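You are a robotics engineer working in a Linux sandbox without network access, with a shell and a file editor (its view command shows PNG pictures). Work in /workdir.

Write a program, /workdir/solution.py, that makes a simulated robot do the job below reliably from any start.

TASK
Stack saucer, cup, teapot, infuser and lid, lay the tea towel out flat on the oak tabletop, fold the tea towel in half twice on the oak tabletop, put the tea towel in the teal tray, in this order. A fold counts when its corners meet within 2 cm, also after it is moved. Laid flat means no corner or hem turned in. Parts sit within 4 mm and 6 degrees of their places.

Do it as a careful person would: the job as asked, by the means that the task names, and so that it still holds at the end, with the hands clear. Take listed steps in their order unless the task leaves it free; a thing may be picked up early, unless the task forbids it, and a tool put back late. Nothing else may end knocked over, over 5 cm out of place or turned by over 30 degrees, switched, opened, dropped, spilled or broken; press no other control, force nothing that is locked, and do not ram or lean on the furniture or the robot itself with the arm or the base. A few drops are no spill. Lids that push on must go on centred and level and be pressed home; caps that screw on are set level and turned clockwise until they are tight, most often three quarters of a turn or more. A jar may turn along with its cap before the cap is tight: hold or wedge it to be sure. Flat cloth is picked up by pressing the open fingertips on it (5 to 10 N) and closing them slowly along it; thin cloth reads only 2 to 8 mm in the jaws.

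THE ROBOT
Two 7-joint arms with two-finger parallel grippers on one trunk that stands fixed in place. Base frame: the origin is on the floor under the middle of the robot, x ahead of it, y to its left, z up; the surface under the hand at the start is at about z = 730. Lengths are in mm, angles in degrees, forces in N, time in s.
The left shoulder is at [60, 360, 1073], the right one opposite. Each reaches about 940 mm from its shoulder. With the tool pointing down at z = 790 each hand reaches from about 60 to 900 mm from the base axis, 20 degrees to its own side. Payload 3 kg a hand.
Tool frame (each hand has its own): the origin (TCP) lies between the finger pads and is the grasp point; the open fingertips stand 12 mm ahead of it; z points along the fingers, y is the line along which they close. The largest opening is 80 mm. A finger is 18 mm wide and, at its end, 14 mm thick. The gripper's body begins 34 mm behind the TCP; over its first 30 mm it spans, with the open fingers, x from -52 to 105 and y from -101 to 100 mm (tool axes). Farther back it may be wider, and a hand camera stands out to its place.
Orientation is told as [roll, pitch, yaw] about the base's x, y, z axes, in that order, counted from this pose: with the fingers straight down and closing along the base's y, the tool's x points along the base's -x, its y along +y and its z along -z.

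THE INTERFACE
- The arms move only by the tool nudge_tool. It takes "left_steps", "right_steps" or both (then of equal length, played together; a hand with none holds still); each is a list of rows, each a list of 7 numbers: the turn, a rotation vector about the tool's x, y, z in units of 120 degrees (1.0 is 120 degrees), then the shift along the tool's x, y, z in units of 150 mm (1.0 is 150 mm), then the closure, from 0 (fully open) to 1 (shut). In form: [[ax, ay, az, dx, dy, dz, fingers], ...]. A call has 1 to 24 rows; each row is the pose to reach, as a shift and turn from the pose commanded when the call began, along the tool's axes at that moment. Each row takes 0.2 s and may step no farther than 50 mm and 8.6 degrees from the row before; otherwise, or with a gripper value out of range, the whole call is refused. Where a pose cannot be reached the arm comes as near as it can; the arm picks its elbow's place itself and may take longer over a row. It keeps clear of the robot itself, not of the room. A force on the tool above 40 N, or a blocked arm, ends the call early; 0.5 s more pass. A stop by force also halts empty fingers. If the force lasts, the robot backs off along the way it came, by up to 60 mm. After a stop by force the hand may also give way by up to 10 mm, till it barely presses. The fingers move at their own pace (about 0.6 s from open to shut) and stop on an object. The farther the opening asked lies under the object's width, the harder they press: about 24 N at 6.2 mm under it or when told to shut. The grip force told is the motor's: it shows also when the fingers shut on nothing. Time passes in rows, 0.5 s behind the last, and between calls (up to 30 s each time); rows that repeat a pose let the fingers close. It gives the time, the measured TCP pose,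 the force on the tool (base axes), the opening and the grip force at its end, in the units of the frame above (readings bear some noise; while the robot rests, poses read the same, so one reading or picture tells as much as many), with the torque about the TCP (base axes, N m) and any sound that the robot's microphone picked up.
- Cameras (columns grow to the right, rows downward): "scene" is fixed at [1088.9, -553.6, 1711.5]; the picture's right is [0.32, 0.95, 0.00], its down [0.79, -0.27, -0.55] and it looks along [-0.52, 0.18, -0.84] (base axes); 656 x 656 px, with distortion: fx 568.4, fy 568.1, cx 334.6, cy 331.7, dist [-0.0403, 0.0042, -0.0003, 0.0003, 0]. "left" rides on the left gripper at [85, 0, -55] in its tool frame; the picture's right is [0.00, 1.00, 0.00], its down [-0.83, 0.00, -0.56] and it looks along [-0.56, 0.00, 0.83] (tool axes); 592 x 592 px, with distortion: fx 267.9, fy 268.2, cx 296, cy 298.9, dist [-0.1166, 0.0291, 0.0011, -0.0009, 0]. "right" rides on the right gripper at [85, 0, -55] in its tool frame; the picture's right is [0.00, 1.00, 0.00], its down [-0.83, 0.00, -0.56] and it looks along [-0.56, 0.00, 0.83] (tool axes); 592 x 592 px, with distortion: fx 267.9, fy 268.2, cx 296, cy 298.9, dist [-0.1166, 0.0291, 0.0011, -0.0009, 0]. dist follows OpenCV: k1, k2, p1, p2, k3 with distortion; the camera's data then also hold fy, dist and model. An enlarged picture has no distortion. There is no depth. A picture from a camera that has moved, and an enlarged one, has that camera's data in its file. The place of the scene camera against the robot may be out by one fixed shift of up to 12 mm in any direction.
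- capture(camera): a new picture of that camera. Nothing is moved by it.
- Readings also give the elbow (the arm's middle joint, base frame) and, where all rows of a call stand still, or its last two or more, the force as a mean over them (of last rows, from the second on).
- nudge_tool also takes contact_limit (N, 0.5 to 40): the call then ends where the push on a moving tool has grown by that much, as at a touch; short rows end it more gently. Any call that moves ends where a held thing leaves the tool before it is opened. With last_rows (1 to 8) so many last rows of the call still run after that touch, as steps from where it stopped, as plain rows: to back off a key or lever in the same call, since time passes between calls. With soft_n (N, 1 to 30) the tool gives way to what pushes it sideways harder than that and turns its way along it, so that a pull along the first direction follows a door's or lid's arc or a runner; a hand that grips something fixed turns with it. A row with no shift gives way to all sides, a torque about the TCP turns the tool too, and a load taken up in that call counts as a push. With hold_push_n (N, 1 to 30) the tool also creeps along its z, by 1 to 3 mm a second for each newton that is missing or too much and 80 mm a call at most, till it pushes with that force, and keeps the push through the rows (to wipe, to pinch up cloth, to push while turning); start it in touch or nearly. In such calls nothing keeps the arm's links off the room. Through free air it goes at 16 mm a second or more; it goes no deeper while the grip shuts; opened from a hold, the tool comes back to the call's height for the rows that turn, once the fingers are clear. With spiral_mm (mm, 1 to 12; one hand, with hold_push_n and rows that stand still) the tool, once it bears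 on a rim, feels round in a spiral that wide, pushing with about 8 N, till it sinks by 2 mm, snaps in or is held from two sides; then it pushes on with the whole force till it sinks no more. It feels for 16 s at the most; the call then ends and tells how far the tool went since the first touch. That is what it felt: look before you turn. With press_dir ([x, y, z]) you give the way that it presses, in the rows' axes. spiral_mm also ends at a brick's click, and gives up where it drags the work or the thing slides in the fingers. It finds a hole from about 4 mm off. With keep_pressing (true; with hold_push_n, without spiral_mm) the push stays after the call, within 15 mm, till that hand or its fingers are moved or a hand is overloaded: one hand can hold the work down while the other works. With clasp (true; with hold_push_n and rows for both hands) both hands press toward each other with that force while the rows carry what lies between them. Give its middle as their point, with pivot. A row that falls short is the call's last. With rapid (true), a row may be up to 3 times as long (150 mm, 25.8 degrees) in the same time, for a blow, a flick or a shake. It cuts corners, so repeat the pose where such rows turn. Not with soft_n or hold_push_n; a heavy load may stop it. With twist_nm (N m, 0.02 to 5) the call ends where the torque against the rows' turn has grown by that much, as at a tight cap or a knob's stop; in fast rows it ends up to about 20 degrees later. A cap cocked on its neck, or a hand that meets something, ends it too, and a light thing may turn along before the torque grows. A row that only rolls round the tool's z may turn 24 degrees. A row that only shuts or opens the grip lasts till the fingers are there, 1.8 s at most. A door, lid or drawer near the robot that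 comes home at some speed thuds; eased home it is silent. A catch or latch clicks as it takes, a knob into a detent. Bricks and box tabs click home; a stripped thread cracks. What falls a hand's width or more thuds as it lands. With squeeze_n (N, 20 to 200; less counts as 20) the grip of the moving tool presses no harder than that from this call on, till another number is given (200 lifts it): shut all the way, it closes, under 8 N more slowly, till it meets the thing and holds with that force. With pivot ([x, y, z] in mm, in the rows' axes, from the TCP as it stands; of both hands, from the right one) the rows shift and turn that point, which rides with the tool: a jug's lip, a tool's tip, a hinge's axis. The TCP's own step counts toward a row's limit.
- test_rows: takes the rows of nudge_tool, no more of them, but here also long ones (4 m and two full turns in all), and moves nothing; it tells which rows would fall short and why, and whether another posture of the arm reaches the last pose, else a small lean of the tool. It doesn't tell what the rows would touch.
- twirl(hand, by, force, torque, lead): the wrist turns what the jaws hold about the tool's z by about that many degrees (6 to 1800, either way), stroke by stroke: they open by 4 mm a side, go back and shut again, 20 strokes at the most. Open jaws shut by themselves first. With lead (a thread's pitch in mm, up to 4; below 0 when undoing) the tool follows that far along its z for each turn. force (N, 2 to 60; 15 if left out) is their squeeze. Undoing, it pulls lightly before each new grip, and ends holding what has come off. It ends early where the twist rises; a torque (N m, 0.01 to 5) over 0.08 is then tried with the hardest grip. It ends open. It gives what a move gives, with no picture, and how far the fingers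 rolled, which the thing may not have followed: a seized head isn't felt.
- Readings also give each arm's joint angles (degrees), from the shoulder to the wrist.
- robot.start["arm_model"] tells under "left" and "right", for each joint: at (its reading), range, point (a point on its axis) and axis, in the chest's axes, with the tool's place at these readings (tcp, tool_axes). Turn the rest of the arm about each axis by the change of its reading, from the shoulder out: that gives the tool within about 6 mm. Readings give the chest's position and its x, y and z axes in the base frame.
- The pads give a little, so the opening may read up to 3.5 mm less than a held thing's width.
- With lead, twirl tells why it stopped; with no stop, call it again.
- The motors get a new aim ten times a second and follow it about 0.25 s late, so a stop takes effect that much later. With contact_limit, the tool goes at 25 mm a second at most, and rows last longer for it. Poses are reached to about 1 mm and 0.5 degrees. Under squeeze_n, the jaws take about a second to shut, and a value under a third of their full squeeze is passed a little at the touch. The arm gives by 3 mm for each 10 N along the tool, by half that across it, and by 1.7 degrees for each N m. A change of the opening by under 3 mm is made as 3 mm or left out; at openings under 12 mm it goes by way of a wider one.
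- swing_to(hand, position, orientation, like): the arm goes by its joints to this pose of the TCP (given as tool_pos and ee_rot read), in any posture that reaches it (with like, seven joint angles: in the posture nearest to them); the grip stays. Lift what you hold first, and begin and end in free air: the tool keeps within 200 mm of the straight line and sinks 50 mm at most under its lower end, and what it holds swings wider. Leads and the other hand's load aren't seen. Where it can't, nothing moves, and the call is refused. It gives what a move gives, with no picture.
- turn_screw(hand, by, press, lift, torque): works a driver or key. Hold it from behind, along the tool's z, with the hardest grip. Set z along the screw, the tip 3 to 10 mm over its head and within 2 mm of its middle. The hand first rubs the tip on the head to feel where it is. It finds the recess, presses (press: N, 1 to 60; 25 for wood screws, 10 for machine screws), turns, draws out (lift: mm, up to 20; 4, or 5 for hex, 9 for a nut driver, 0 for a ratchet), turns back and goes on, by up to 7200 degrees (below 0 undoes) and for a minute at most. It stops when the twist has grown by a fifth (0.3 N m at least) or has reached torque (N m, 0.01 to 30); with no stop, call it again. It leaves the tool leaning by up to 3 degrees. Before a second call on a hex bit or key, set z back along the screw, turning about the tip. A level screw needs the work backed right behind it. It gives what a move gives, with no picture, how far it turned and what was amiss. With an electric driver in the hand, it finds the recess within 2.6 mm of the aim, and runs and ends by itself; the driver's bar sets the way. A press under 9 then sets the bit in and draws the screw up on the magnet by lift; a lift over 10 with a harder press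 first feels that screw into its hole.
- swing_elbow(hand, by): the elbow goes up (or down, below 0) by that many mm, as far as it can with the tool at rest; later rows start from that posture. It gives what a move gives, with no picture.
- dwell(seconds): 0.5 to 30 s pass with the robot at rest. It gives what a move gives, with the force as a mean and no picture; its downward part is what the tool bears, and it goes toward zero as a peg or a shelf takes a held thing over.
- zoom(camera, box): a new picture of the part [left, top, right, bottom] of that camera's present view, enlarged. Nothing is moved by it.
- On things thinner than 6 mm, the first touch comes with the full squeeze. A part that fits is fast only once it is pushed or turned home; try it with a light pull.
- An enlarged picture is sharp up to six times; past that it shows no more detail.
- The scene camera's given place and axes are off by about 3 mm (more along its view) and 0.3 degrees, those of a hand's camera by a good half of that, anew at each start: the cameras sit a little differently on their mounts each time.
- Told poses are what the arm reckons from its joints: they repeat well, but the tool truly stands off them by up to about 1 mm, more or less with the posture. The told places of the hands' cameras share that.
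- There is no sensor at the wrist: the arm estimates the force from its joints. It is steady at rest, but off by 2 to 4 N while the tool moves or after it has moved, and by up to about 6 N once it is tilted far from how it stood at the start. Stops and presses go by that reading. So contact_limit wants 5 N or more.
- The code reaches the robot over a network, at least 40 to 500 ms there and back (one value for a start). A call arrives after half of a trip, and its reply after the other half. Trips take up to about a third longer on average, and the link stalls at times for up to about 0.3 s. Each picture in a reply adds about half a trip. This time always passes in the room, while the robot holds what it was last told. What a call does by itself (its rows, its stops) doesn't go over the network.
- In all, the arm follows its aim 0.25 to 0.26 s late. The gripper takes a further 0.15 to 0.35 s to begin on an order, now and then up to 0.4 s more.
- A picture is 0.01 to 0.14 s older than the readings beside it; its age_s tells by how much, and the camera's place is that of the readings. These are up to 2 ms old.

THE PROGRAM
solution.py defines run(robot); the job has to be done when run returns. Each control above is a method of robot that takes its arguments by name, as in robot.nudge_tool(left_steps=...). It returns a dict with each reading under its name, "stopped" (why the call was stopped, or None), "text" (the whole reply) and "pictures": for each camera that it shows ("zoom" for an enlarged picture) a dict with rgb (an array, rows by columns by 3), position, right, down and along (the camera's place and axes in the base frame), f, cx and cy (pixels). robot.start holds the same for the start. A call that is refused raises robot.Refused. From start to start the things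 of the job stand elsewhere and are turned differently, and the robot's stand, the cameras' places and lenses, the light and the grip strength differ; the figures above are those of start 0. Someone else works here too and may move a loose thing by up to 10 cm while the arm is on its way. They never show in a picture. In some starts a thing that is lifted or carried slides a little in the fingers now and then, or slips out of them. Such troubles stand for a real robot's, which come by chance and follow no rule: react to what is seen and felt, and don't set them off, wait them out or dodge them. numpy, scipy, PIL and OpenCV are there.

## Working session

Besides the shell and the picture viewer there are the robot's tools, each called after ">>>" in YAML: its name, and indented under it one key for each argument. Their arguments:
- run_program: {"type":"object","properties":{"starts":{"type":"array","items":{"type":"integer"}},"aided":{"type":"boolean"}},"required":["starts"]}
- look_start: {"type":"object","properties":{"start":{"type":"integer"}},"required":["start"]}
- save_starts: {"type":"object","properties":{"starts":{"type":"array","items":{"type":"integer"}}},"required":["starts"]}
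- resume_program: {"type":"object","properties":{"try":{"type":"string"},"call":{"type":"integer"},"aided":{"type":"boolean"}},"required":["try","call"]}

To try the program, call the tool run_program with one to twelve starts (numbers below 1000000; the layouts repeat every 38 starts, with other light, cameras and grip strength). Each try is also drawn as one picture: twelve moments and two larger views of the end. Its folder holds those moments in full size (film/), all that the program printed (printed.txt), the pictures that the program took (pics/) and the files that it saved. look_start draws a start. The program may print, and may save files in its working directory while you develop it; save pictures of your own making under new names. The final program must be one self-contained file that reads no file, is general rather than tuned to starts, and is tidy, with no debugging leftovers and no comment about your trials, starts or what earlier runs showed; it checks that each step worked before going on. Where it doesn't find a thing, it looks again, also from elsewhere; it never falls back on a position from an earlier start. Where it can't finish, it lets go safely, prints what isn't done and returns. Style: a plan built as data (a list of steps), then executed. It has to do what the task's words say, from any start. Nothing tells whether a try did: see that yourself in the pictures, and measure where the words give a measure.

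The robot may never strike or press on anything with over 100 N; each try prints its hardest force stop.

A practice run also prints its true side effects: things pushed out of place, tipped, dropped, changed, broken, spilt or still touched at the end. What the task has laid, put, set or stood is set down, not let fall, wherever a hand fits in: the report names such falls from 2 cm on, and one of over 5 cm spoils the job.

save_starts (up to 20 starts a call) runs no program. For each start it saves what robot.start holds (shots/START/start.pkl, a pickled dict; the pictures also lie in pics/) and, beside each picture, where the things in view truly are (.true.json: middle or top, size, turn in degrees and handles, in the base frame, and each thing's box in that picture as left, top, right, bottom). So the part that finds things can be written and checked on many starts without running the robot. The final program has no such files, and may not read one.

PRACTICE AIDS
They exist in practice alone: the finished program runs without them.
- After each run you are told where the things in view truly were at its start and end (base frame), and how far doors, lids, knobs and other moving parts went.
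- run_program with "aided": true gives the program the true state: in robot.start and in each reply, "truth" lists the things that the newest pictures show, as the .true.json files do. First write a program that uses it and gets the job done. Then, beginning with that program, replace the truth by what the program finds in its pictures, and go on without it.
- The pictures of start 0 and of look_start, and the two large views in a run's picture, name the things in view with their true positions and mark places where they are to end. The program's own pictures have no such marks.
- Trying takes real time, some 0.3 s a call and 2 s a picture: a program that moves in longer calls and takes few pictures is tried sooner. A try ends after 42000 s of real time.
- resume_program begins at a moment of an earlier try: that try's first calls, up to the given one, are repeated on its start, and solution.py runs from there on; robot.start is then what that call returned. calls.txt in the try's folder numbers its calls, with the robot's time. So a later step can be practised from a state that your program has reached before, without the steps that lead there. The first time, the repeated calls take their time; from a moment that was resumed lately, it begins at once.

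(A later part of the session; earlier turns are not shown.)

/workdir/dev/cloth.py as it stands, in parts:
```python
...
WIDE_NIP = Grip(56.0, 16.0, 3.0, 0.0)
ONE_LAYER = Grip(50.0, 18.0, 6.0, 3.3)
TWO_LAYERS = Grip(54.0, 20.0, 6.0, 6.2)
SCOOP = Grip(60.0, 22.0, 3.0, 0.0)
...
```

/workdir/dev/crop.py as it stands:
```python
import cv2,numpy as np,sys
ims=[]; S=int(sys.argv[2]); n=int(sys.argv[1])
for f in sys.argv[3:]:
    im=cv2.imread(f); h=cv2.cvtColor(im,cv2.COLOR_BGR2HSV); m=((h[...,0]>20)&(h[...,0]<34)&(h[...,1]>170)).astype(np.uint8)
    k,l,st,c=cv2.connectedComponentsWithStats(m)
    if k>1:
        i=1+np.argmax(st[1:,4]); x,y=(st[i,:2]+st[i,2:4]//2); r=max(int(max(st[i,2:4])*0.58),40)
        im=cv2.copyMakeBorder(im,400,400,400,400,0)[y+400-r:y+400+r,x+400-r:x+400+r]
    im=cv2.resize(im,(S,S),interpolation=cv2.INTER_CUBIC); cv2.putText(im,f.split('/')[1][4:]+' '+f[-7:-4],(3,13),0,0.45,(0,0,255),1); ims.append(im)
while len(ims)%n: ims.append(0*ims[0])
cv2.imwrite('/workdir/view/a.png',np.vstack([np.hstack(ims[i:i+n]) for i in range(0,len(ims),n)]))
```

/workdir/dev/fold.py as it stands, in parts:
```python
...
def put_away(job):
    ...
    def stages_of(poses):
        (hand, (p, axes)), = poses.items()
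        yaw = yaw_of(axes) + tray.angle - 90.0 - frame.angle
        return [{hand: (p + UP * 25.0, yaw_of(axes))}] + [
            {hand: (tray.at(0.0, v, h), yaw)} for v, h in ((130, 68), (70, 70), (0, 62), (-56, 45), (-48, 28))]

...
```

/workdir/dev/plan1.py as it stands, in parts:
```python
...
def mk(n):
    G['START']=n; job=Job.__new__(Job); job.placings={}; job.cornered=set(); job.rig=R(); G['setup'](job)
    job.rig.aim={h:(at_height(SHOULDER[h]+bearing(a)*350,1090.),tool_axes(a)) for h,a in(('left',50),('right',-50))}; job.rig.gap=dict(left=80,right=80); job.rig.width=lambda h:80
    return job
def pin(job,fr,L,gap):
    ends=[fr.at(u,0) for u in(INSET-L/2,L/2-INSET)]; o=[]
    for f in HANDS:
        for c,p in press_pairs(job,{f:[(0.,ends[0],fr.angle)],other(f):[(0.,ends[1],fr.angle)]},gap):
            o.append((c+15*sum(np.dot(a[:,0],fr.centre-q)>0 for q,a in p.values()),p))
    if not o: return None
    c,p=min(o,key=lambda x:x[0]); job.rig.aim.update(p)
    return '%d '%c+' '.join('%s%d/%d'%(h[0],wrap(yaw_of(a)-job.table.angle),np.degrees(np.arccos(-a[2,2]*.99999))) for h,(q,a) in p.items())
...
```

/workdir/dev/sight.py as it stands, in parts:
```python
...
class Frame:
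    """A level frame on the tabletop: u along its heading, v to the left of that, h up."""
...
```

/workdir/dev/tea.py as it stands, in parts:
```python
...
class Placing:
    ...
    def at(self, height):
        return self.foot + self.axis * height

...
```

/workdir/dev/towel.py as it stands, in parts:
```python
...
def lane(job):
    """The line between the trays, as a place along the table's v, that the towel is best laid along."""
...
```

>>> resume_program:
  try: "042_start3"
  call: 106
  aided: true

```text
start 3: the program ran to its end; ended at 319 s after 75 calls; force stops 0; side effects: none; picture: runs/061_start3/film.png
truly, at the start (base frame, mm): blue-rimmed saucer middle [435.0, 180.0, 741.0], turned -90.0 degrees; wide teacup middle [570.0, 180.0, 759.0], turned 90.0 degrees; little teapot middle [658.0, 257.0, 770.0], turned -90.0 degrees; tea infuser middle [505.0, 303.0, 758.0], turned -90.0 degrees; teapot lid middle [418.0, 303.0, 748.0], turned -90.0 degrees; tea towel middle [617.0, -49.0, 748.0], its own corners [[552.0, -31.0, 731.0], [529.0, -118.0, 742.0], [539.0, -50.0, 770.0], [708.0, 47.0, 731.0]], 29% lying open; oak tabletop top [611.0, -50.0, 730.0], turned -90.0 degrees; basket top [537.0, -345.0, 734.0], turned -93.0 degrees; teal tray middle [537.0, -345.0, 747.0], turned -93.0 degrees; wooden tea tray middle [540.0, 228.0, 737.0], turned -90.0 degrees
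truly, at the end (base frame, mm): blue-rimmed saucer middle [435.0, 180.0, 741.0], turned -90.0 degrees; wide teacup middle [570.0, 180.0, 759.0], turned 90.0 degrees; little teapot middle [658.0, 257.0, 770.0], turned -90.0 degrees; tea infuser middle [505.0, 303.0, 758.0], turned -90.0 degrees; teapot lid middle [418.0, 303.0, 748.0], turned -90.0 degrees; tea towel middle [543.0, -346.0, 739.0], its own corners [[638.0, -288.0, 735.0], [636.0, -294.0, 740.0], [641.0, -276.0, 740.0], [631.0, -274.0, 735.0]], 27% lying open; oak tabletop top [611.0, -50.0, 730.0], turned -90.0 degrees; basket top [537.0, -351.0, 734.0], turned -93.0 degrees; teal tray middle [537.0, -351.0, 747.0], turned -93.0 degrees
truly, parts that move: coffee mill drawer slides from 0 (shut) to 70 (open) mm: -0 at the start, -0 to -0 on the way, -0 at the end
```

```bash
cd /workdir; d=$(ls -d runs/* | tail -1); echo $d; grep -E "MISS|STOP|Trace|Error|Failed|> pinch|> tray|> fold" $d/log.txt | cut -c1-200; ls $d/shots/*.png | xargs -n1 basename | tr '\n' ' '
```

```text
runs/061_start3
   > MISS narrow [[186,-134,2],[179,142,1],[-185,134,1],[-179,-142,3]] f1 [365,364] max 458 w [] t 185.1
   > pinch ((3.20 1.00) (3.20 1.00)) TRUE[[102,-156,2],[96,121,1],[-267,114,1],[-263,-163,3]] 0.93
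   > MISS hang [[-9,132,38],[-2,-128,36],[-2,-139,35],[12,135,37]] f1 [21,11] max 274 w [3.2, 3.2] t 193.1
   > MISS brush [[-1,133,1],[-4,-125,2],[-4,-142,1],[9,133,1]] f1 [10,17] max 275 w [3.2, 3.2] t 195.6
   > MISS down [[-1,138,5],[-4,-137,1],[1,-139,1],[5,138,1]] f1 [7,5] max 277 w [3.2, 3.2] t 198.3
   > fold [-177.1, -62.6, 2.0] [-176.7, -62.1, 0.0] -180.87 [199.8, 276.1] ([6.1, 2.7, 1.6, 0.9] 4.09) TRUE[[-80,-201,5],[-77,74,1],[-82,76,1],[-86,-201,1]] 0.5
   > MISS fold [[-1,138,5],[-4,-137,1],[1,-139,1],[5,138,1]] f1 [7,5] max 277 w [] t 213.8
   > MISS narrow [[0,119,4],[-4,-119,2],[0,-120,1],[5,121,1]] f1 [6,4] max 241 w [] t 228.0
   > pinch ((6.80 0.30) (6.10 4.70)) TRUE[[-79,-185,5],[-74,54,2],[-77,56,1],[-82,-186,1]] 0.45
   > MISS pinch2 [[1,120,5],[-4,-119,2],[-1,-121,1],[4,121,1]] f1 [5,4] max 242 w [6.8, 6.1] t 238.0
   > MISS hang [[4,-34,57],[-6,27,70],[-3,32,61],[6,-26,49]] f1 [11,11] max 66 w [6.1, 6.5] t 240.9
   > MISS brush [[30,-10,1],[-23,6,12],[-25,11,12],[19,-7,1]] f1 [11,5] max 60 w [5.8, 6.5] t 245.3
   > MISS down [[9,-12,1],[-7,6,6],[-10,16,1],[7,-10,1]] f1 [2,12] max 33 w [6.1, 6.5] t 247.2
   > fold [5.5, -27.8, 2.0] [4.7, -27.7, 0.0] -39.35 [141.3, 197.6] ([7.7, 6.2, 4.4, 4.3] 6.53) TRUE[[33,62,1],[15,82,4],[13,90,1],[31,63,1]] 0.26
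   > MISS fold [[10,-12,1],[-8,8,4],[-10,16,1],[8,-11,1]] f1 [2,9] max 34 w [] t 263.6
   > MISS slid [[16,-16,1],[-10,11,3],[-12,18,1],[5,-13,1]] f1 [12,8] max 44 w [] t 287.1
   > MISS narrow [[16,-17,1],[-10,10,3],[-13,18,1],[6,-12,1]] f1 [11,9] max 45 w [] t 303.8
   > pinch ((13.00 22.30)) TRUE[[29,-60,1],[34,-22,3],[39,-16,1],[26,-48,1]] 0.25
   > MISS scoop [[17,-16,1],[-10,10,3],[-12,18,1],[6,-12,1]] f1 [12,8] max 45 w [13.0] t 308.2
   > MISS rim [[16,-15,1],[-4,4,4],[-14,20,1],[2,-9,1]] f1 [15,20] max 46 w [12.6] t 310.8
   > MISS in [[5,-2,5],[9,-7,10],[-3,8,9],[-11,1,5]] f1 [16,19] max 21 w [12.6] t 313.1
   > tray [-102.0, -81.1, 2.0] [106.3, 77.0, 2.0] TRUE[[27,-238,5],[25,-244,10],[30,-226,10],[20,-224,5]] 0.27
   > MISS tray [[5,-2,5],[9,-7,10],[-3,8,10],[-11,1,5]] f1 [16,19] max 21 w [] t 318.6
020.png 022.png 042.png 044.png 057.png 068.png 075.png 
```

```bash
cd /workdir; d=runs/061_start3; sed -n '/> within/,/> fold \[5/p' $d/log.txt | cut -c1-215;  python dev/crop.py 3 330 $d/shots/044.png $d/shots/057.png $d/shots/075.png
```

```text
   > within 36.90 70.34
   > ends ([-97.8, -63.1, 0.0] [-255.6, -61.1, 0.0]) TRUE[[-80,-201,5],[-77,74,1],[-82,76,1],[-86,-201,1]] 0.5
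   > reach 0 34.54 ((l [-97.8, -63.1] -180.71 10.00) (r [-255.6, -61.1] -0.71 10.00))
#24 nudge_tool L[21] [595.7, 141.6, 877.3] [-6.4, -3.8, -122.7] F[-0.3, 3.0, 0.6] w54.0/0 R[21] [374.4, -110.1, 876.7] [1.3, -7.2, -11.9] F[1.6, 1.3, 0.8] w54.0/0 t=220.1 real=17 
#25 nudge_tool L[8] [513.4, -113.1, 805.3] [-0.1, -10.0, 179.4] F[-0.9, 1.9, 0.4] w54.0/0 R[8] [355.8, -111.6, 805.0] [0.3, -9.9, -0.7] F[1.5, 1.6, 1.0] w54.0/0 t=222.4 real=9 
#26 nudge_tool L[3] [513.3, -112.6, 749.4] [-0.1, -10.0, 179.4] F[-2.4, 1.6, 1.6] w54.0/0 R[3] [354.6, -111.6, 749.4] [0.3, -9.9, -0.7] F[0.7, 1.2, -0.2] w54.0/0 t=223.7 real=12 
#27 nudge_tool L[14] [513.9, -113.7, 745.8] [0.1, -9.7, 179.2] F[-1.86, 2.28, 8.0] w18.4/2 R[14] [355.4, -110.7, 745.6] [0.0, -9.9, -0.3] F[0.16, 0.42, 8.45] w18.4/2 t=228.0 real=71 
   > MISS narrow [[0,119,4],[-4,-119,2],[0,-120,1],[5,121,1]] f1 [6,4] max 241 w [] t 228.0
#28 nudge_tool L[2] [513.2, -113.3, 751.9] [0.0, -10.0, 179.1] F[-0.8, 1.9, 0.9] w18.4/0 R[2] [355.2, -112.0, 753.3] [-0.2, -10.0, -0.3] F[0.6, -0.2, -0.5] w20.5/0 t=229.6 real=23 
#29 nudge_tool L[1] [513.2, -113.2, 751.9] [0.0, -10.0, 179.1] F[-0.84, 1.95, 0.97] w18.4/0 R[1] [355.1, -112.0, 753.3] [-0.2, -10.0, -0.3] F[0.72, -0.23, -0.38] w20.5/0 t=230.6 real=14 
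#30 nudge_tool L[4] [513.2, -113.2, 752.0] [0.0, -10.0, 179.1] F[-0.92, 2.0, 1.03] w6.8/0 R[4] [355.2, -111.9, 753.3] [-0.2, -10.0, -0.3] F[0.23, -0.77, 0.36] w6.1/5 t=238.0 real=89 
   > pinch ((6.80 0.30) (6.10 4.70)) TRUE[[-79,-185,5],[-74,54,2],[-77,56,1],[-82,-186,1]] 0.45
   > MISS pinch2 [[1,120,5],[-4,-119,2],[-1,-121,1],[4,121,1]] f1 [5,4] max 242 w [6.8, 6.1] t 238.0
   > choose lay the fold down 63.91 18.76 ((l [145.0, 0.0, 35.0] -90) (r [145.0, -159.0, 35.0] 90))
#32 nudge_tool L[5] [512.9, -113.8, 890.9] [0.1, -8.2, 179.1] F[-1.1, 1.7, 0.0] w6.1/0 R[5] [354.7, -112.7, 889.5] [0.2, -8.1, -0.7] F[0.6, 0.9, -0.1] w6.5/0 t=240.9 real=28 
   > convey TRUE[[-10,-78,57],[-20,-17,70],[-17,-12,61],[-8,-70,49]] 0.19
   > MISS hang [[4,-34,57],[-6,27,70],[-3,32,61],[6,-26,49]] f1 [11,11] max 66 w [6.1, 6.5] t 240.9
#33 nudge_tool L[18] [580.7, -50.7, 838.0] [0.0, -8.1, -90.4] F[-2.7, 1.4, 0.7] w5.8/0 R[18] [580.5, -209.7, 837.3] [0.2, -8.2, 89.8] F[0.5, 0.8, 0.7] w6.5/0 t=245.3 real=41 
   > convey TRUE[[-42,47,1],[-95,64,12],[-97,69,12],[-53,50,1]] 0.19
   > MISS brush [[30,-10,1],[-23,6,12],[-25,11,12],[19,-7,1]] f1 [11,5] max 60 w [5.8, 6.5] t 245.3
#34 nudge_tool L[6] [710.9, -50.0, 758.7] [0.0, -8.2, -90.4] F[-0.6, 1.5, 0.8] w6.1/0 R[6] [711.2, -210.0, 756.9] [0.2, -8.2, 89.8] F[-0.3, 1.0, 1.4] w6.5/0 t=247.2 real=17 
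   > convey TRUE[[33,62,1],[17,79,6],[14,90,1],[31,63,1]] 0.26
   > MISS down [[9,-12,1],[-7,6,6],[-10,16,1],[7,-10,1]] f1 [2,12] max 33 w [6.1, 6.5] t 247.2
#35 nudge_tool L[1] [710.9, -49.8, 758.2] [0.1, -8.2, -90.3] F[-0.15, 1.48, 0.53] w24.1/0 R[1] [710.7, -210.2, 756.3] [0.1, -8.2, 89.8] F[-0.61, 1.51, 1.01] w24.5/0 t=248.5 real=10 
#36 nudge_tool L[5] [756.0, -49.6, 845.5] [7.2, -11.7, -91.1] F[-1.1, 0.8, 0.5] w24.1/0 R[5] [755.5, -210.8, 844.4] [0.2, -8.2, 89.8] F[-0.2, 0.0, 0.0] w24.5/0 t=250.1 real=8 
#38 nudge_tool L[21] [354.7, 611.0, 1067.9] [-1.3, -0.2, 36.0] F[-0.9, 1.5, 0.8] w79.9/0 t=256.4 real=12 
#39 nudge_tool L[3] [282.8, 626.0, 1092.7] [0.0, 0.0, 50.3] F[0.3, 2.4, 0.4] w79.9/0 t=257.6 real=2 
#41 nudge_tool R[9] [658.8, -131.4, 1090.1] [0.0, 0.0, 119.9] F[0.1, 0.6, 0.2] w79.9/0 t=260.3 real=4 
#42 capture right real=2 
#43 nudge_tool R[11] [659.5, -132.2, 1090.0] [0.2, 0.3, -60.3] F[-0.3, 0.7, -0.4] w79.9/0 t=263.6 real=5 
#44 capture right real=2 
   > TRUE[[33,62,1],[15,82,4],[13,90,1],[31,63,1]] 0.26 outline(26% sure 1.00)
   > fold [5.5, -27.8, 2.0] [4.7, -27.7, 0.0] -39.35 [141.3, 197.6] ([7.7, 6.2, 4.4, 4.3] 6.53) TRUE[[33,62,1],[15,82,4],[13,90,1],[31,63,1]] 0.26
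```

View /workdir/view/a.png

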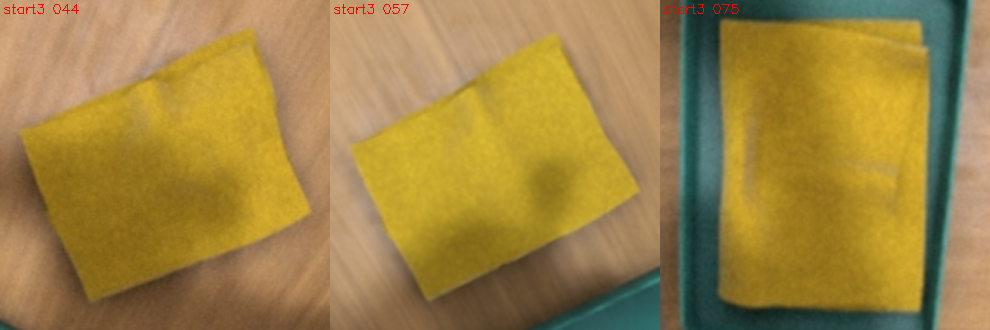

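```bash
cd /workdir; sed -i 's/ONE_LAYER = Grip(50.0, 18.0, 6.0, 3.3)/ONE_LAYER = Grip(50.0, 18.0, 3.5, 3.3)/; s/TWO_LAYERS = Grip(54.0, 20.0, 6.0, 6.2)/TWO_LAYERS = Grip(54.0, 20.0, 2.0, 5.4)/' dev/cloth.py; sed -i 's/(-56, 45), (-48, 28)/(-52, 45), (-47, 28)/' dev/fold.py; for n in 0 32 10 19; do echo == $n; grep -E "^   >|STOP" runs/042_start$n/log.txt | grep -vE "> (look|convey|level|reach|station|TRUE|flat|edge)" | sed -E 's/^(#[0-9]+).*STOP/\1 STOP/; s/TRUE\[\[.*\]\]//' | cut -c1-150 | uniq | head -38; done
```

```text
== 0
   > STATE 0 7.60
   > pinch (2.90)  0.26
   > lowest [581.7, -347.7, 1140.2] LOW1[580,-345,1142] next+81 True length 442.61
   > air 0.00 1.90 l:c1@18 r:c3@33 sides[138,223,199,324] 
   > crown cost 9.93 (left)
   > choose hang the towel by its  10.03 27.47 ((l [20.0, 145.0, 105.0] -90) (r [20.0, -305.0, 105.0] 90))
#29 STOP stopped in row 5 (right hand): the force on the tool changed by as much as was asked; the commanded pose now lies on the row's line, as far a
   > stretch 437.21  0.22
   > crown l:c1@18 r:c3@30 sides[242,379,209,310]
   > tips [-145.0, 25.0, 0.0] (([-107.0, -139.0] 94) ([76.0, -232.0] 54) ([108.0, 205.0] 46) ([-118.0, 40.0] 94))  0.43
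#41 STOP stopped in row 10 (right hand): the force on the tool passed its limit at 49 N (the readings are from after the stop); the commanded pose is 
#42 STOP stopped in row 4 (right hand): the force on the tool passed its limit at 51 N (the readings are from after the stop); the commanded pose is n
   > pinch (2.50)  0.43
   > choose spread the towel 32.64 8.58 
   > choose spread the towel 36.69 11.90 ((l [-342.0, 114.0, 28.0] 14) (r [-342.0, -120.0, 28.0] 82))
   > choose spread the towel 37.32 9.59 ((l [-342.0, 129.0, 28.0] 14) (r [-342.0, -105.0, 28.0] 52))
   > choose spread the towel 37.46 2.94 
   > choose spread the towel 41.69 11.90 ((l [-342.0, 99.0, 28.0] 14) (r [-342.0, -135.0, 28.0] 82))
   > choose spread the towel 42.88 11.90 ((l [-342.0, 114.0, 28.0] 14) (r [-342.0, -120.0, 28.0] 112))
   > choose spread the towel 44.33 11.90 ((l [-342.0, 99.0, 28.0] 14) (r [-342.0, -135.0, 28.0] 112))
   > choose spread the towel 46.47 12.46 ((l [-330.0, 84.0, 28.0] 14) (r [-330.0, -150.0, 28.0] 112))
   > choose spread the towel 50.00 2.26 
   > choose spread the towel 53.51 2.26 
   > choose spread the towel 58.64 23.69 ((l [-330.0, 69.0, 28.0] -75) (r [-330.0, -165.0, 28.0] 22))
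   > choose spread the towel 63.87 23.69 ((l [-317.0, 69.0, 28.0] -75) (r [-317.0, -165.0, 28.0] 82))
   > choose spread the towel 70.28 3.38 
   > choose spread the towel 80.95 23.69 ((l [-355.0, 69.0, 28.0] -75) (r [-355.0, -165.0, 28.0] 142))
   > FAILED no way was found to spread the towel 90.00
   > choose hand the towel over 39.78 58.63 ((l [-102.0, 217.0, 630.0] -25) (r [-17.0, -17.0, 630.0] 102))
   > lowest [536.0, -323.1, 1062.5] LOW3[539,-325,1058] next+72 True length 427.64
   > air 0.00 2.10 l:c1@17 r:c3@24 sides[193,354,85,237] 
   > crown cost 9.93 (left right)
   > choose hang the towel by its  10.03 27.47 ((l [20.0, 145.0, 105.0] -89) (r [20.0, -305.0, 105.0] 90))
   > stretch 472.90  0.26
   > crown l:c1@17 r:c3@24 sides[252,383,263,377]
   > tips [-145.0, 25.0, 0.0] (([-122.0, 59.0] 97) ([-97.0, -108.0] 95) ([47.0, -165.0] 126) ([100.0, -160.0] 92) ([60.0, 61.0] 67) ([106.0, 228.0] 38
#85 STOP stopped in row 7 (right hand): the force on the tool passed its limit at 50 N (the readings are from after the stop); the commanded pose is n
   > pinch (2.50)  0.4
== 32
   > STATE 0 7.00
   > pinch (3.40)  0.29
   > lowest [457.6, -172.3, 1220.5] LOW3[456,-175,1218] next+42 True length 364.16
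   > air 0.00 1.90 l:c3@25 r:c1@25 sides[186,334,133,216] 
   > choose hand the towel over 4.32 250.26 ((l [-60.0, 225.0, 630.0] -90) (r [-60.0, -25.0, 630.0] 90))
   > lowest [503.4, -323.2, 1099.7] LOW1[502,-319,1102] next+101 True length 438.65
   > air 0.00 1.90 l:c3@24 r:c1@11 sides[131,233,236,334] 
   > crown cost 7.99 (left right)
   > choose hang the towel by its  9.09 46.14 ((l [60.0, 125.0, 105.0] -89) (r [60.0, -325.0, 105.0] 90))
   > stretch 473.30  0.26
   > crown l:c3@23 r:c1@11 sides[269,382,263,372]
   > tips [-105.0, 5.0, 0.0] (([-78.0, -144.0] 96) ([74.0, -265.0] 91) ([112.0, -232.0] 132) ([146.0, 205.0] 51) ([-96.0, 31.0] 92))  0.48
   > pinch (2.80)  0.48
   > choose spread the towel 52.94 3.18 
   > choose spread the towel 53.72 12.30 ((l [-305.0, 54.0, 28.0] -72) (r [-305.0, -180.0, 28.0] 83))
   > choose spread the towel 56.84 3.50 
   > choose spread the towel 57.96 0.11 
   > choose spread the towel 58.45 3.18 
   > choose spread the towel 59.06 -7.84 
   > choose spread the towel 62.04 3.50 
   > choose spread the towel 64.88 3.05 
   > choose spread the towel 69.32 -0.50 
   > choose spread the towel 70.79 6.40 
   > choose spread the towel 76.35 10.35 ((l [-305.0, 39.0, 28.0] -42) (r [-305.0, -195.0, 28.0] 113))
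   > choose spread the towel 82.60 -11.24 
   > choose spread the towel 90.24 5.65 
   > choose spread the towel 103.61 7.17 
   > FAILED no way was found to spread the towel 110.30
   > choose hand the towel over 39.49 60.65 ((l [-20.0, 225.0, 630.0] -42) (r [-20.0, -25.0, 630.0] 83))
   > lowest [493.4, -193.6, 1101.9] LOW1[491,-195,1104] next+85 True length 433.36
   > air 0.00 1.60 l:c3@22 r:c1@38 sides[137,236,224,369] 
   > crown cost 7.99 (left right)
   > choose hang the towel by its  9.09 46.14 ((l [60.0, 125.0, 105.0] -89) (r [60.0, -325.0, 105.0] 90))
   > stretch 474.32  0.28
   > crown l:c3@22 r:c1@37 sides[158,268,254,345]
   > tips [-105.0, 5.0, 0.0] (([-12.0, -163.0] 126) ([123.0, -234.0] 99) ([164.0, -148.0] 134) ([90.0, 42.0] 56) ([149.0, 194.0] 61) ([28.0, 121.0] 51
   > FAILED the towel's next corner did not show 164.80
   > lowest [390.5, -236.8, 1069.0] LOW1[425,-298,1077] next+100 True length 469.09
== 10
   > STATE 0 7.90
   > pinch (5.50)  0.2
   > lowest [625.8, 61.8, 1169.4] LOW3[624,60,1168] next+47 True length 365.57
   > air 0.00 2.00 l:c1@40 r:c3@20 sides[79,314,101,312] 
   > choose hand the towel over 6.22 165.40 ((l [8.0, 42.0, 630.0] -150) (r [-208.0, -82.0, 630.0] 30))
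   > lowest [568.7, 139.7, 1143.0] LOW1[570,137,1141] next+99 True length 434.25
   > air 0.00 2.00 l:c1@18 r:c3@21 sides[106,187,248,342] 
   > crown cost 8.87 (left right)
   > choose hang the towel by its  10.39 26.06 ((l [19.0, 145.0, 105.0] -90) (r [20.0, -305.0, 105.0] 90))
#47 STOP stopped in row 7 (right hand): the force on the tool changed by as much as was asked; the commanded pose now lies on the row's line, as far a
   > stretch 465.99  0.29
   > crown l:c1@18 r:c3@21 sides[260,372,250,388]
   > tips [-145.0, 25.0, 0.0] (([-85.0, 52.0] 93) ([-18.0, -82.0] 126) ([76.0, 1.0] 2) ([66.0, -13.0] 136) ([109.0, 216.0] 69))  0.35
   > FAILED the towel's next corner did not show 87.70
   > lowest [570.4, -9.3, 1109.3] LOW3[570,-20,1107] next+102 True length 425.83
   > air 0.00 1.80 l:c1@18 r:c3@32 sides[256,321,122,228] 
   > crown cost 8.87 (left right)
   > choose hang the towel by its  10.39 26.06 ((l [19.0, 145.0, 105.0] -90) (r [20.0, -305.0, 105.0] 90))
   > stretch 475.67  0.27
   > crown l:c1@17 r:c3@32 sides[262,380,264,370]
   > tips [-145.0, 25.0, 0.0] (([-36.0, -127.0] 95) ([108.0, 224.0] 59) ([47.0, 192.0] 130) ([-95.0, 20.0] 93))  0.37
   > pinch (2.90)  0.36
   > choose spread the towel 31.66 12.56 ((l [-354.0, 95.0, 28.0] -90) (r [-354.0, -139.0, 28.0] 77))
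#89 STOP stopped in row 4 (right hand): the force on the tool changed by as much as was asked; the commanded pose now lies on the row's line, as far a
   > stretch 239.36  0.1
   > FAILED the way of the left hand was barred 160.60
   > FAILED no place was found to hang the towel 160.60
== 19
   > STATE 0 5.40
   > pinch (6.40)  0.23
   > lowest [509.8, -146.3, 1145.1] LOW3[509,-149,1146] next+69 True length 393.83
   > air 0.00 2.00 l:c1@25 r:c3@28 sides[173,300,94,198] 
   > choose hand the towel over 8.01 305.00 ((l [-100.0, 65.0, 630.0] -90) (r [-100.0, -185.0, 630.0] 90))
   > lowest [529.5, -45.6, 1136.5] LOW1[533,-45,1136] next+87 True length 444.21
   > air 0.00 1.60 l:c1@28 r:c3@32 sides[139,227,249,376] 
   > crown cost 11.41 (left right)
   > choose hang the towel by its  11.41 17.00 ((l [120.0, 205.0, 105.0] -90) (r [120.0, -245.0, 105.0] 90))
   > stretch 475.63  0.26
   > crown l:c1@25 r:c3@29 sides[265,376,236,389]
   > tips [-45.0, -125.0, 0.0] (([50.0, -172.0] 126) ([71.0, -183.0] 51) ([192.0, -153.0] 110) ([163.0, 72.0] 58) ([134.0, 1.0] 51) ([136.0, 66.0] 102
   > FAILED the towel's next corner did not show 94.50
   > lowest [534.7, -78.5, 1120.6] LOW1[530,-58,1120] next+83 True length 456.46
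   > air 0.00 0.00 l:c1@27 r:c3@33 sides[120,257,233,391] 
   > FAILED the hanging corner was not gripped 118.80
   > lowest [573.4, -66.7, 1142.6] LOW1[574,-61,1142] next+93 True length 437.65
   > air 0.00 2.00 l:c1@16 r:c3@33 sides[120,223,255,372] 
   > crown cost 11.41 (left right)
   > choose hang the towel by its  11.41 17.00 ((l [120.0, 205.0, 105.0] -90) (r [120.0, -245.0, 105.0] 90))
   > stretch 474.62  0.26
   > crown l:c1@16 r:c3@30 sides[248,382,233,375]
   > tips [-45.0, -125.0, 0.0] (([-6.0, -163.0] 94) ([139.0, -194.0] 84) ([151.0, -190.0] 71) ([147.0, 54.0] 105) ([123.0, 48.0] 103) ([-9.0, 19.0] 93
   > pinch (0.00)  0.45
   > tips [-45.0, -125.0, 0.0] (([-12.0, -174.0] 93) ([159.0, -177.0] 127) ([154.0, 71.0] 118) ([-26.0, 6.0] 93))  0.44
   > pinch (0.00)  0.45
   > FAILED the towel's next corner was not gripped 187.40
   > lowest [553.7, -27.8, 1137.8] LOW1[556,-25,1138] next+82 True length 446.39
   > air 0.00 1.60 l:c1@34 r:c3@33 sides[152,221,245,378] 
   > crown cost 11.41 (left right)
   > choose hang the towel by its  11.41 17.00 ((l [120.0, 205.0, 105.0] -90) (r [120.0, -245.0, 105.0] 90))
#137 STOP stopped in row 5 (left hand): the held thing left the tool; the commanded pose is now the measured one
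   > stretch 444.53  0.24
   > crown l:c1@364 r:c3@28 sides[130,369,256,326]
   > FAILED the towel slipped out of the fingers 231.60
```

```bash
cd /workdir; for n in 0 32; do grep -A1 -E "choose spread" runs/042_start$n/log.txt | grep test_rows | cut -c1-330 | head -5; done; echo; sed -n '/^#8[5-9] /,$p' runs/042_start10/log.txt | cut -c1-300 | head -14; for n in 4 9 12 26; do echo == $n; grep -E "> (flat|laid|FAILED|edge|choose spread)" runs/042_start$n/log.txt | cut -c1-200 | tail -7; done; cat dev/ik.py
```

```text
#44 test_rows  real=10  left hand would fall short: row 11 (row 11: the arm would meet the robot's body; short by 26.0 mm and 0.0 degrees; no clear posture reaches the last pose from here; it does with the tool turned by [-13.0, 7.0, -3.0] degrees about the base axes)
#45 test_rows  real=5  left hand would fall short: row 11 (row 11: the arm would meet the robot's body; short by 11.0 mm and 0.0 degrees; no clear posture reaches the last pose from here; it does with the tool turned by [-15.0, -4.0, 1.0] degrees about the base axes)
#46 test_rows  real=4  left hand would fall short: row 10, 11 (row 10: the arm would meet the robot's body; short by 9.0 mm and 0.0 degrees; no clear posture reaches the last pose from here; it does with the tool turned by [-26.0, 14.0, -5.0] degrees about the base axes)
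#47 test_rows  real=4  left hand would fall short: row 11 (row 11: the arm would meet the robot's body; short by 26.0 mm and 0.0 degrees; no clear posture reaches the last pose from here; it does with the tool turned by [-13.0, 7.0, -3.0] degrees about the base axes)
#48 test_rows  real=5  left hand would fall short: row 10, 11 (row 10: the arm would meet the robot's body; short by 9.0 mm and 0.0 degrees; no clear posture reaches the last pose from here; it does with the tool turned by [-26.0, 14.0, -5.0] degrees about the base axes)
#61 test_rows  real=6  left hand would fall short: row 11, 12 (row 11: the arm would meet the robot's body; short by 27.0 mm and 0.0 degrees; no clear posture reaches the last pose from here; it does with the tool turned by [-9.0, 27.0, -10.0] degrees about the base axes)
#62 test_rows  real=4  left hand would fall short: row 11, 12 (row 11: the arm would meet the robot's body; short by 15.0 mm and 0.0 degrees; no clear posture reaches the last pose from here; it does with the tool turned by [-22.0, 19.0, -7.0] degrees about the base axes)

#85 nudge_tool R[10] [594.5, 108.6, 744.8] [-0.3, -10.2, 92.9] F[-0.41, -1.47, 8.49] w2.9/8 t=142.8 real=82 
#86 nudge_tool R[1] [593.5, 108.2, 749.8] [-0.1, -10.2, 92.9] F[0.7, -1.5, 1.1] w2.9/7 t=143.6 real=8 
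   > pinch (2.90) TRUE[[-85,8,1],[23,173,111],[-39,-132,1],[-11,-231,32]] 0.36
   > choose spread the towel 31.66 12.56 ((l [-354.0, 95.0, 28.0] -90) (r [-354.0, -139.0, 28.0] 77))
#88 nudge_tool L[15] [627.5, 237.2, 1153.7] [0.1, -19.2, -45.0] F[-2.8, -2.1, 0.2] w2.0/41 R[15] [761.4, 100.9, 1151.8] [-31.7, -20.3, 128.2] F[-1.1, -1.0, 2.1] w2.9/8 t=147.8 real=38 
   > convey TRUE[[59,-125,391],[51,91,430],[3,45,90],[103,-163,76]] 0.14
#89 nudge_tool L[6] [609.5, 254.5, 1154.5] [0.4, -18.4, -45.1] F[-0.6, -2.1, -1.3] w2.0/41 R[6] [778.5, 85.0, 1152.5] [-34.2, -18.4, 128.2] F[0.6, -1.7, 1.4] w2.9/8 t=149.9 real=18 STOP stopped in row 4 (right hand): the force on the tool changed by as much as was asked; the commanded pose now lies 
   > stretch 239.36 TRUE[[57,-146,395],[50,115,431],[4,93,91],[74,-148,69]] 0.1
   > edge l:c1@17 r:c0@28 sides[263,343,252,326]
#90 nudge_tool L[21] [351.1, -6.7, 814.6] [0.0, -19.4, -45.4] F[-1.1, -1.4, 0.5] w2.0/41 R[21] [518.4, -173.2, 812.1] [4.4, -19.3, 121.5] F[0.7, -0.3, 2.7] w2.9/8 t=154.7 real=42 
#91 nudge_tool L[3] [323.0, -34.6, 759.4] [0.0, -19.4, -45.5] F[-0.1, -2.8, 0.8] w2.0/41 R[3] [491.1, -200.0, 756.0] [4.4, -19.2, 121.4] F[0.4, -1.4, 2.4] w2.9/7 t=156.0 real=15 
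   > convey TRUE[[-365,-141,-2],[-356,113,36],[-109,78,3],[-10,-157,3]] 0.73
#92 nudge_tool L[1] [323.2, -34.5, 759.5] [-0.1, -19.5, -45.5] F[-0.4, -2.55, 0.73] w49.7/0 t=157.6 real=13 
#93 nudge_tool L[3] [323.2, -34.9, 849.1] [-0.2, -19.3, -45.5] F[-0.5, -2.3, -0.2] w49.7/0 t=158.8 real=9 
== 4
   > flat [-6.8, 13.9, 0.0] -36.14 [109.8, 209.9] [10.6, 49.1, 24.6, 16.7] 38.54 TRUE[[-92,20,5],[-120,-49,1],[-30,-65,32],[66,111,1]] 0.21
   > choose spread the towel 33.89 12.43 ((l [-355.0, 131.0, 28.0] 8) (r [-355.0, -103.0, 28.0] 77))
   > edge l:c1@22 r:c0@30 sides[247,376,252,321]
   > laid outline(78% sure 1.00) TRUE[[-343,-62,-118],[-357,135,54],[12,135,1],[-49,-102,1]] 0.85
   > flat [-83.4, 25.4, 0.0] -5.15 [397.7, 272.4] [8.3, 5.0, 26.5, 0.9] 18.27 TRUE[[-295,-86,1],[-263,167,27],[130,142,1],[66,-95,1]] 0.98
   > flat [-82.0, 25.9, 0.0] -5.10 [397.7, 271.7] [8.4, 3.3, 26.9, 0.9] 18.39 TRUE[[-295,-86,1],[-263,167,27],[130,142,1],[66,-95,1]] 0.98
== 9
   > laid outline(57% sure 1.00) TRUE[[-387,-147,-1],[-305,20,-146],[-164,81,1],[-34,-132,1]] 0.66
   > flat [-85.1, -36.7, 0.0] 9.83 [396.0, 236.5] [5.0, 0.6, 3.7, 42.5] 29.87 TRUE[[-259,-182,1],[-304,83,-10],[3,107,1],[131,-115,1]] 0.87
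   > choose spread the towel 29.90 22.35 ((l [-380.0, 95.0, 28.0] -34) (r [-379.0, -139.0, 28.0] 78))
   > edge l:c3@16 r:c2@22 sides[247,329,260,377]
   > laid outline(72% sure 1.00) TRUE[[-31,99,1],[-91,-117,1],[-390,-146,0],[-304,48,-121]] 0.8
   > flat [-83.9, -21.8, 0.0] -1.82 [399.1, 273.7] [4.0, 3.7, 46.0, 8.0] 32.20 TRUE[[111,108,1],[52,-105,1],[-286,-153,1],[-284,118,1]] 0.99
   > flat [-83.6, -21.3, 0.0] -1.68 [399.0, 274.0] [3.5, 3.6, 45.9, 8.1] 32.20 TRUE[[111,108,1],[52,-105,1],[-286,-153,1],[-284,118,1]] 0.99
== 12
   > flat [-87.6, 14.4, 0.0] -18.43 [147.4, 137.9] [5.0, 6.8, 19.4, 14.7] 50.02 TRUE[[-156,41,1],[-202,-13,1],[-118,-63,29],[6,86,22]] 0.24
   > FAILED the hanging corner was not gripped 73.50
   > choose spread the towel 32.27 16.21 ((l [-380.0, 97.0, 28.0] -107) (r [-379.0, -137.0, 28.0] 47))
   > edge l:c2@27 r:c3@20 sides[229,329,266,343]
   > laid outline(61% sure 1.00) TRUE[[-28,-122,3],[-113,136,1],[-351,1,-177],[-394,-166,24]] 0.72
   > flat [-79.5, -54.4, 0.0] 14.22 [398.3, 276.6] [26.3, 11.0, 1.3, 10.1] 18.88 TRUE[[147,-137,3],[74,122,1],[-303,26,-1],[-238,-204,36]] 0.98
   > flat [-80.0, -53.7, 0.0] 14.14 [397.8, 276.3] [28.5, 12.4, 2.3, 10.6] 21.93 TRUE[[147,-137,3],[74,122,1],[-303,26,-1],[-238,-204,36]] 0.98
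== 26
   > choose spread the towel 63.20 5.78 
   > choose spread the towel 66.92 5.84 
   > choose spread the towel 69.15 16.32 ((l [-280.0, 42.0, 28.0] -60) (r [-280.0, -192.0, 28.0] -14))
   > edge l:c2@35 r:c3@27 sides[262,309,266,361]
   > laid outline(89% sure 1.00) TRUE[[64,-188,1],[46,88,3],[-295,66,0],[-308,-191,-40]] 0.89
   > flat [-81.6, -43.5, 0.0] 4.72 [398.5, 274.4] [4.7, 4.8, 2.7, 2.4] 3.79 TRUE[[128,-165,1],[104,110,3],[-286,79,2],[-267,-192,4]] 1.0
   > flat [-81.4, -42.4, 0.0] 4.78 [398.1, 274.8] [4.5, 4.7, 2.0, 2.3] 3.56 TRUE[[128,-165,1],[104,110,3],[-286,79,2],[-267,-192,4]] 1.0
exec(open('/workdir/dev/ld.py').read())
S0=pickle.load(open('/workdir/shots/3/start.pkl','rb')); M=S0['arm_model']; CH=np.array([0,0,1073.])
def fk(h,q):
    m=M[h]; R=np.eye(3); t=np.zeros(3); P=[];A=[]
    for a,p,d in zip(np.array(m['axis']),np.array(m['point']),np.array(q)-m['at']):
        P.append(R@p+t+CH); A.append(R@a); r=turn(a,d); t=t+R@(p-r@p); R=R@r
    return R@m['tcp']+t+CH, R@np.array(m['tool_axes']).T, np.array(P), np.array(A)
def ik(h,q,p,axes,n=30):
    q=np.array(q,float); lo,hi=np.array(M[h]['range']).T
    for _ in range(n):
        c,R,P,A=fk(h,q); e=np.r_[(p-c)/300,Rotation.from_matrix(axes@R.T).as_rotvec()]
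        J=np.vstack([np.cross(A,c-P).T/300,A.T]); Ji=J.T@np.linalg.inv(J@J.T+1e-3*np.eye(6))
        x=(q-(lo+hi)/2)/((hi-lo)/2); g=-0.05*x**5; g[2]-=0.003*x[2]
        q=np.clip(q+np.degrees(np.clip(Ji@e+(np.eye(7)-Ji@J)@g,-.2,.2)),lo,hi)
    c,R,P,A=fk(h,q); return q,norm(c-p),angle_between(R,axes),P
def follow(h,poses,q=None):
    q=M[h]['at'] if q is None else q; p0,a0=fk(h,q)[:2]; worst=0
    for p,a in poses:
        w=Rotation.from_matrix(a0.T@a).as_rotvec(); n=int(max(norm(p-p0)/60,norm(w)/0.2))+1
        for s in np.arange(1,n+1)/n:
            q,e,r,P=ik(h,q,p0+(p-p0)*s,a0@Rotation.from_rotvec(w*s).as_matrix(),5)
        q,e,r,P=ik(h,q,p,a,10); worst=max(worst,e); p0,a0=p,a
    return q,worst,P
```

```bash
cd /workdir; grep -n "Part(" dev/tea.py | cut -c1-220; sed -n '/^class Part/,/^SAUCER/p' dev/tea.py | head -50; cat > dev/plan3.py <<'E'
src=open('/workdir/dev/plan1.py').read().split("if __name__")[0]; exec(src)
for n in (0,4):
  for hd in (0,45):
    job=mk(n); T=job.table
    job.placings={p:pl for p,pl in job.placings.items() if p.name!='other'}
    for pl in job.placings.values(): pl.handle=hd
    print(n,'handles',hd,'lane',lane(job))
    for v in (-30,-10,10):
        print('  v',v,[ (u,sk,pin(job,Frame(T.at(u,v),T.angle+90+sk),270,50.)) for u in (-88,-65,-40) for sk in (0,8) if pin(job,Frame(T.at(u,v),T.angle+90+sk),270,50.)])
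E
cd /tmp; python /workdir/dev/plan3.py
```

```text
31:SAUCER = Part("saucer", 61.0, 15.0, 5.0,
34:CUP = Part("cup", 45.0, 50.0, 42.0,
40:TEAPOT = Part("teapot", 50.0, 72.0, 32.0,
48:INFUSER = Part("infuser", 26.6, 49.0, 42.0,
54:LID = Part("lid", 27.0, 29.0, 0.0,
class Part:
    """A round part, measured from the middle of its foot.

    rims: circles that show as edges: radius, height, the change of tone going outward, weight, and the
        range of elevations, in the plane through the axis, from which they show.
    marks: circles that lie on one kind of surface: radius, height, kind.
    limbs: points (radius, height) on the handle; a negative radius is on the spout.
    seat: how far above this part's foot the next one stands.
    grip: the grasp point's radius and height, and how far the fingers lean toward the axis there.
    jaws: the opening to come with, and the width that the held part reads.
    """
    name: str
    radius: float
    height: float
    seat: float
    rims: tuple
    marks: tuple
    grip: tuple = ()
    jaws: tuple = ()
    limbs: tuple = ()


SAUCER = Part("saucer", 61.0, 15.0, 5.0,
0 handles 0 lane 11.999999999999984
  v -30 [(-88, 0, '37 l-90/10 r90/10'), (-88, 8, '68 l98/10 r98/0'), (-65, 0, '39 l-90/10 r90/10'), (-65, 8, '49 l-82/10 r98/0'), (-40, 0, '60 l-90/20 r90/10'), (-40, 8, '51 l-82/10 r98/0')]
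  v -10 [(-88, 0, '43 l-90/0 r90/0'), (-88, 8, '66 l98/0 r98/0'), (-65, 0, '55 l-90/0 r90/0'), (-65, 8, '47 l-82/0 r98/0'), (-40, 0, '34 l-90/10 r90/10'), (-40, 8, '66 l-82/10 r98/10')]
  v 10 [(-88, 8, '62 l98/0 r98/0'), (-40, 0, '33 l-90/10 r90/10')]
0 handles 45 lane 11.999999999999984
  v -30 [(-88, 0, '37 l-90/10 r90/10'), (-88, 8, '68 l98/10 r98/0'), (-65, 0, '39 l-90/10 r90/10'), (-65, 8, '49 l-82/10 r98/0'), (-40, 0, '60 l-90/20 r90/10'), (-40, 8, '51 l-82/10 r98/0')]
  v -10 [(-88, 0, '32 l-90/0 r90/0'), (-88, 8, '66 l98/0 r98/0'), (-65, 0, '23 l-90/10 r90/10'), (-65, 8, '47 l-82/0 r98/0'), (-40, 0, '34 l-90/10 r90/10'), (-40, 8, '27 l-82/10 r98/10')]
  v 10 [(-88, 0, '25 l-90/0 r90/0'), (-88, 8, '62 l98/0 r98/0'), (-65, 0, '25 l-90/0 r90/0'), (-65, 8, '46 l-82/0 r98/0'), (-40, 0, '33 l-90/10 r90/10'), (-40, 8, '22 l-82/10 r98/10')]
4 handles 0 lane 13.999999999999984
  v -30 [(-88, 0, '64 l-90/20 r90/10'), (-65, 0, '79 l-90/20 r90/10'), (-65, 8, '65 l-82/20 r98/10'), (-40, 8, '82 l-82/20 r98/10')]
  v -10 [(-65, 8, '78 l-82/10 r98/10'), (-40, 0, '76 l-90/20 r90/10')]
  v 10 []
4 handles 45 lane 13.999999999999984
  v -30 [(-88, 0, '63 l-90/20 r90/10'), (-65, 0, '79 l-90/20 r90/10'), (-65, 8, '65 l-82/20 r98/10'), (-40, 8, '82 l-82/20 r98/10')]
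  v -10 [(-88, 0, '52 l-90/10 r90/10'), (-65, 0, '61 l-90/20 r90/10'), (-65, 8, '66 l-82/10 r98/10'), (-40, 0, '76 l-90/20 r90/10'), (-40, 8, '61 l-82/20 r98/10')]
  v 10 [(-88, 0, '49 l-90/0 r90/0'), (-65, 0, '72 l-90/10 r90/10'), (-65, 8, '56 l-82/10 r98/10'), (-40, 8, '39 l-82/10 r98/10')]
```

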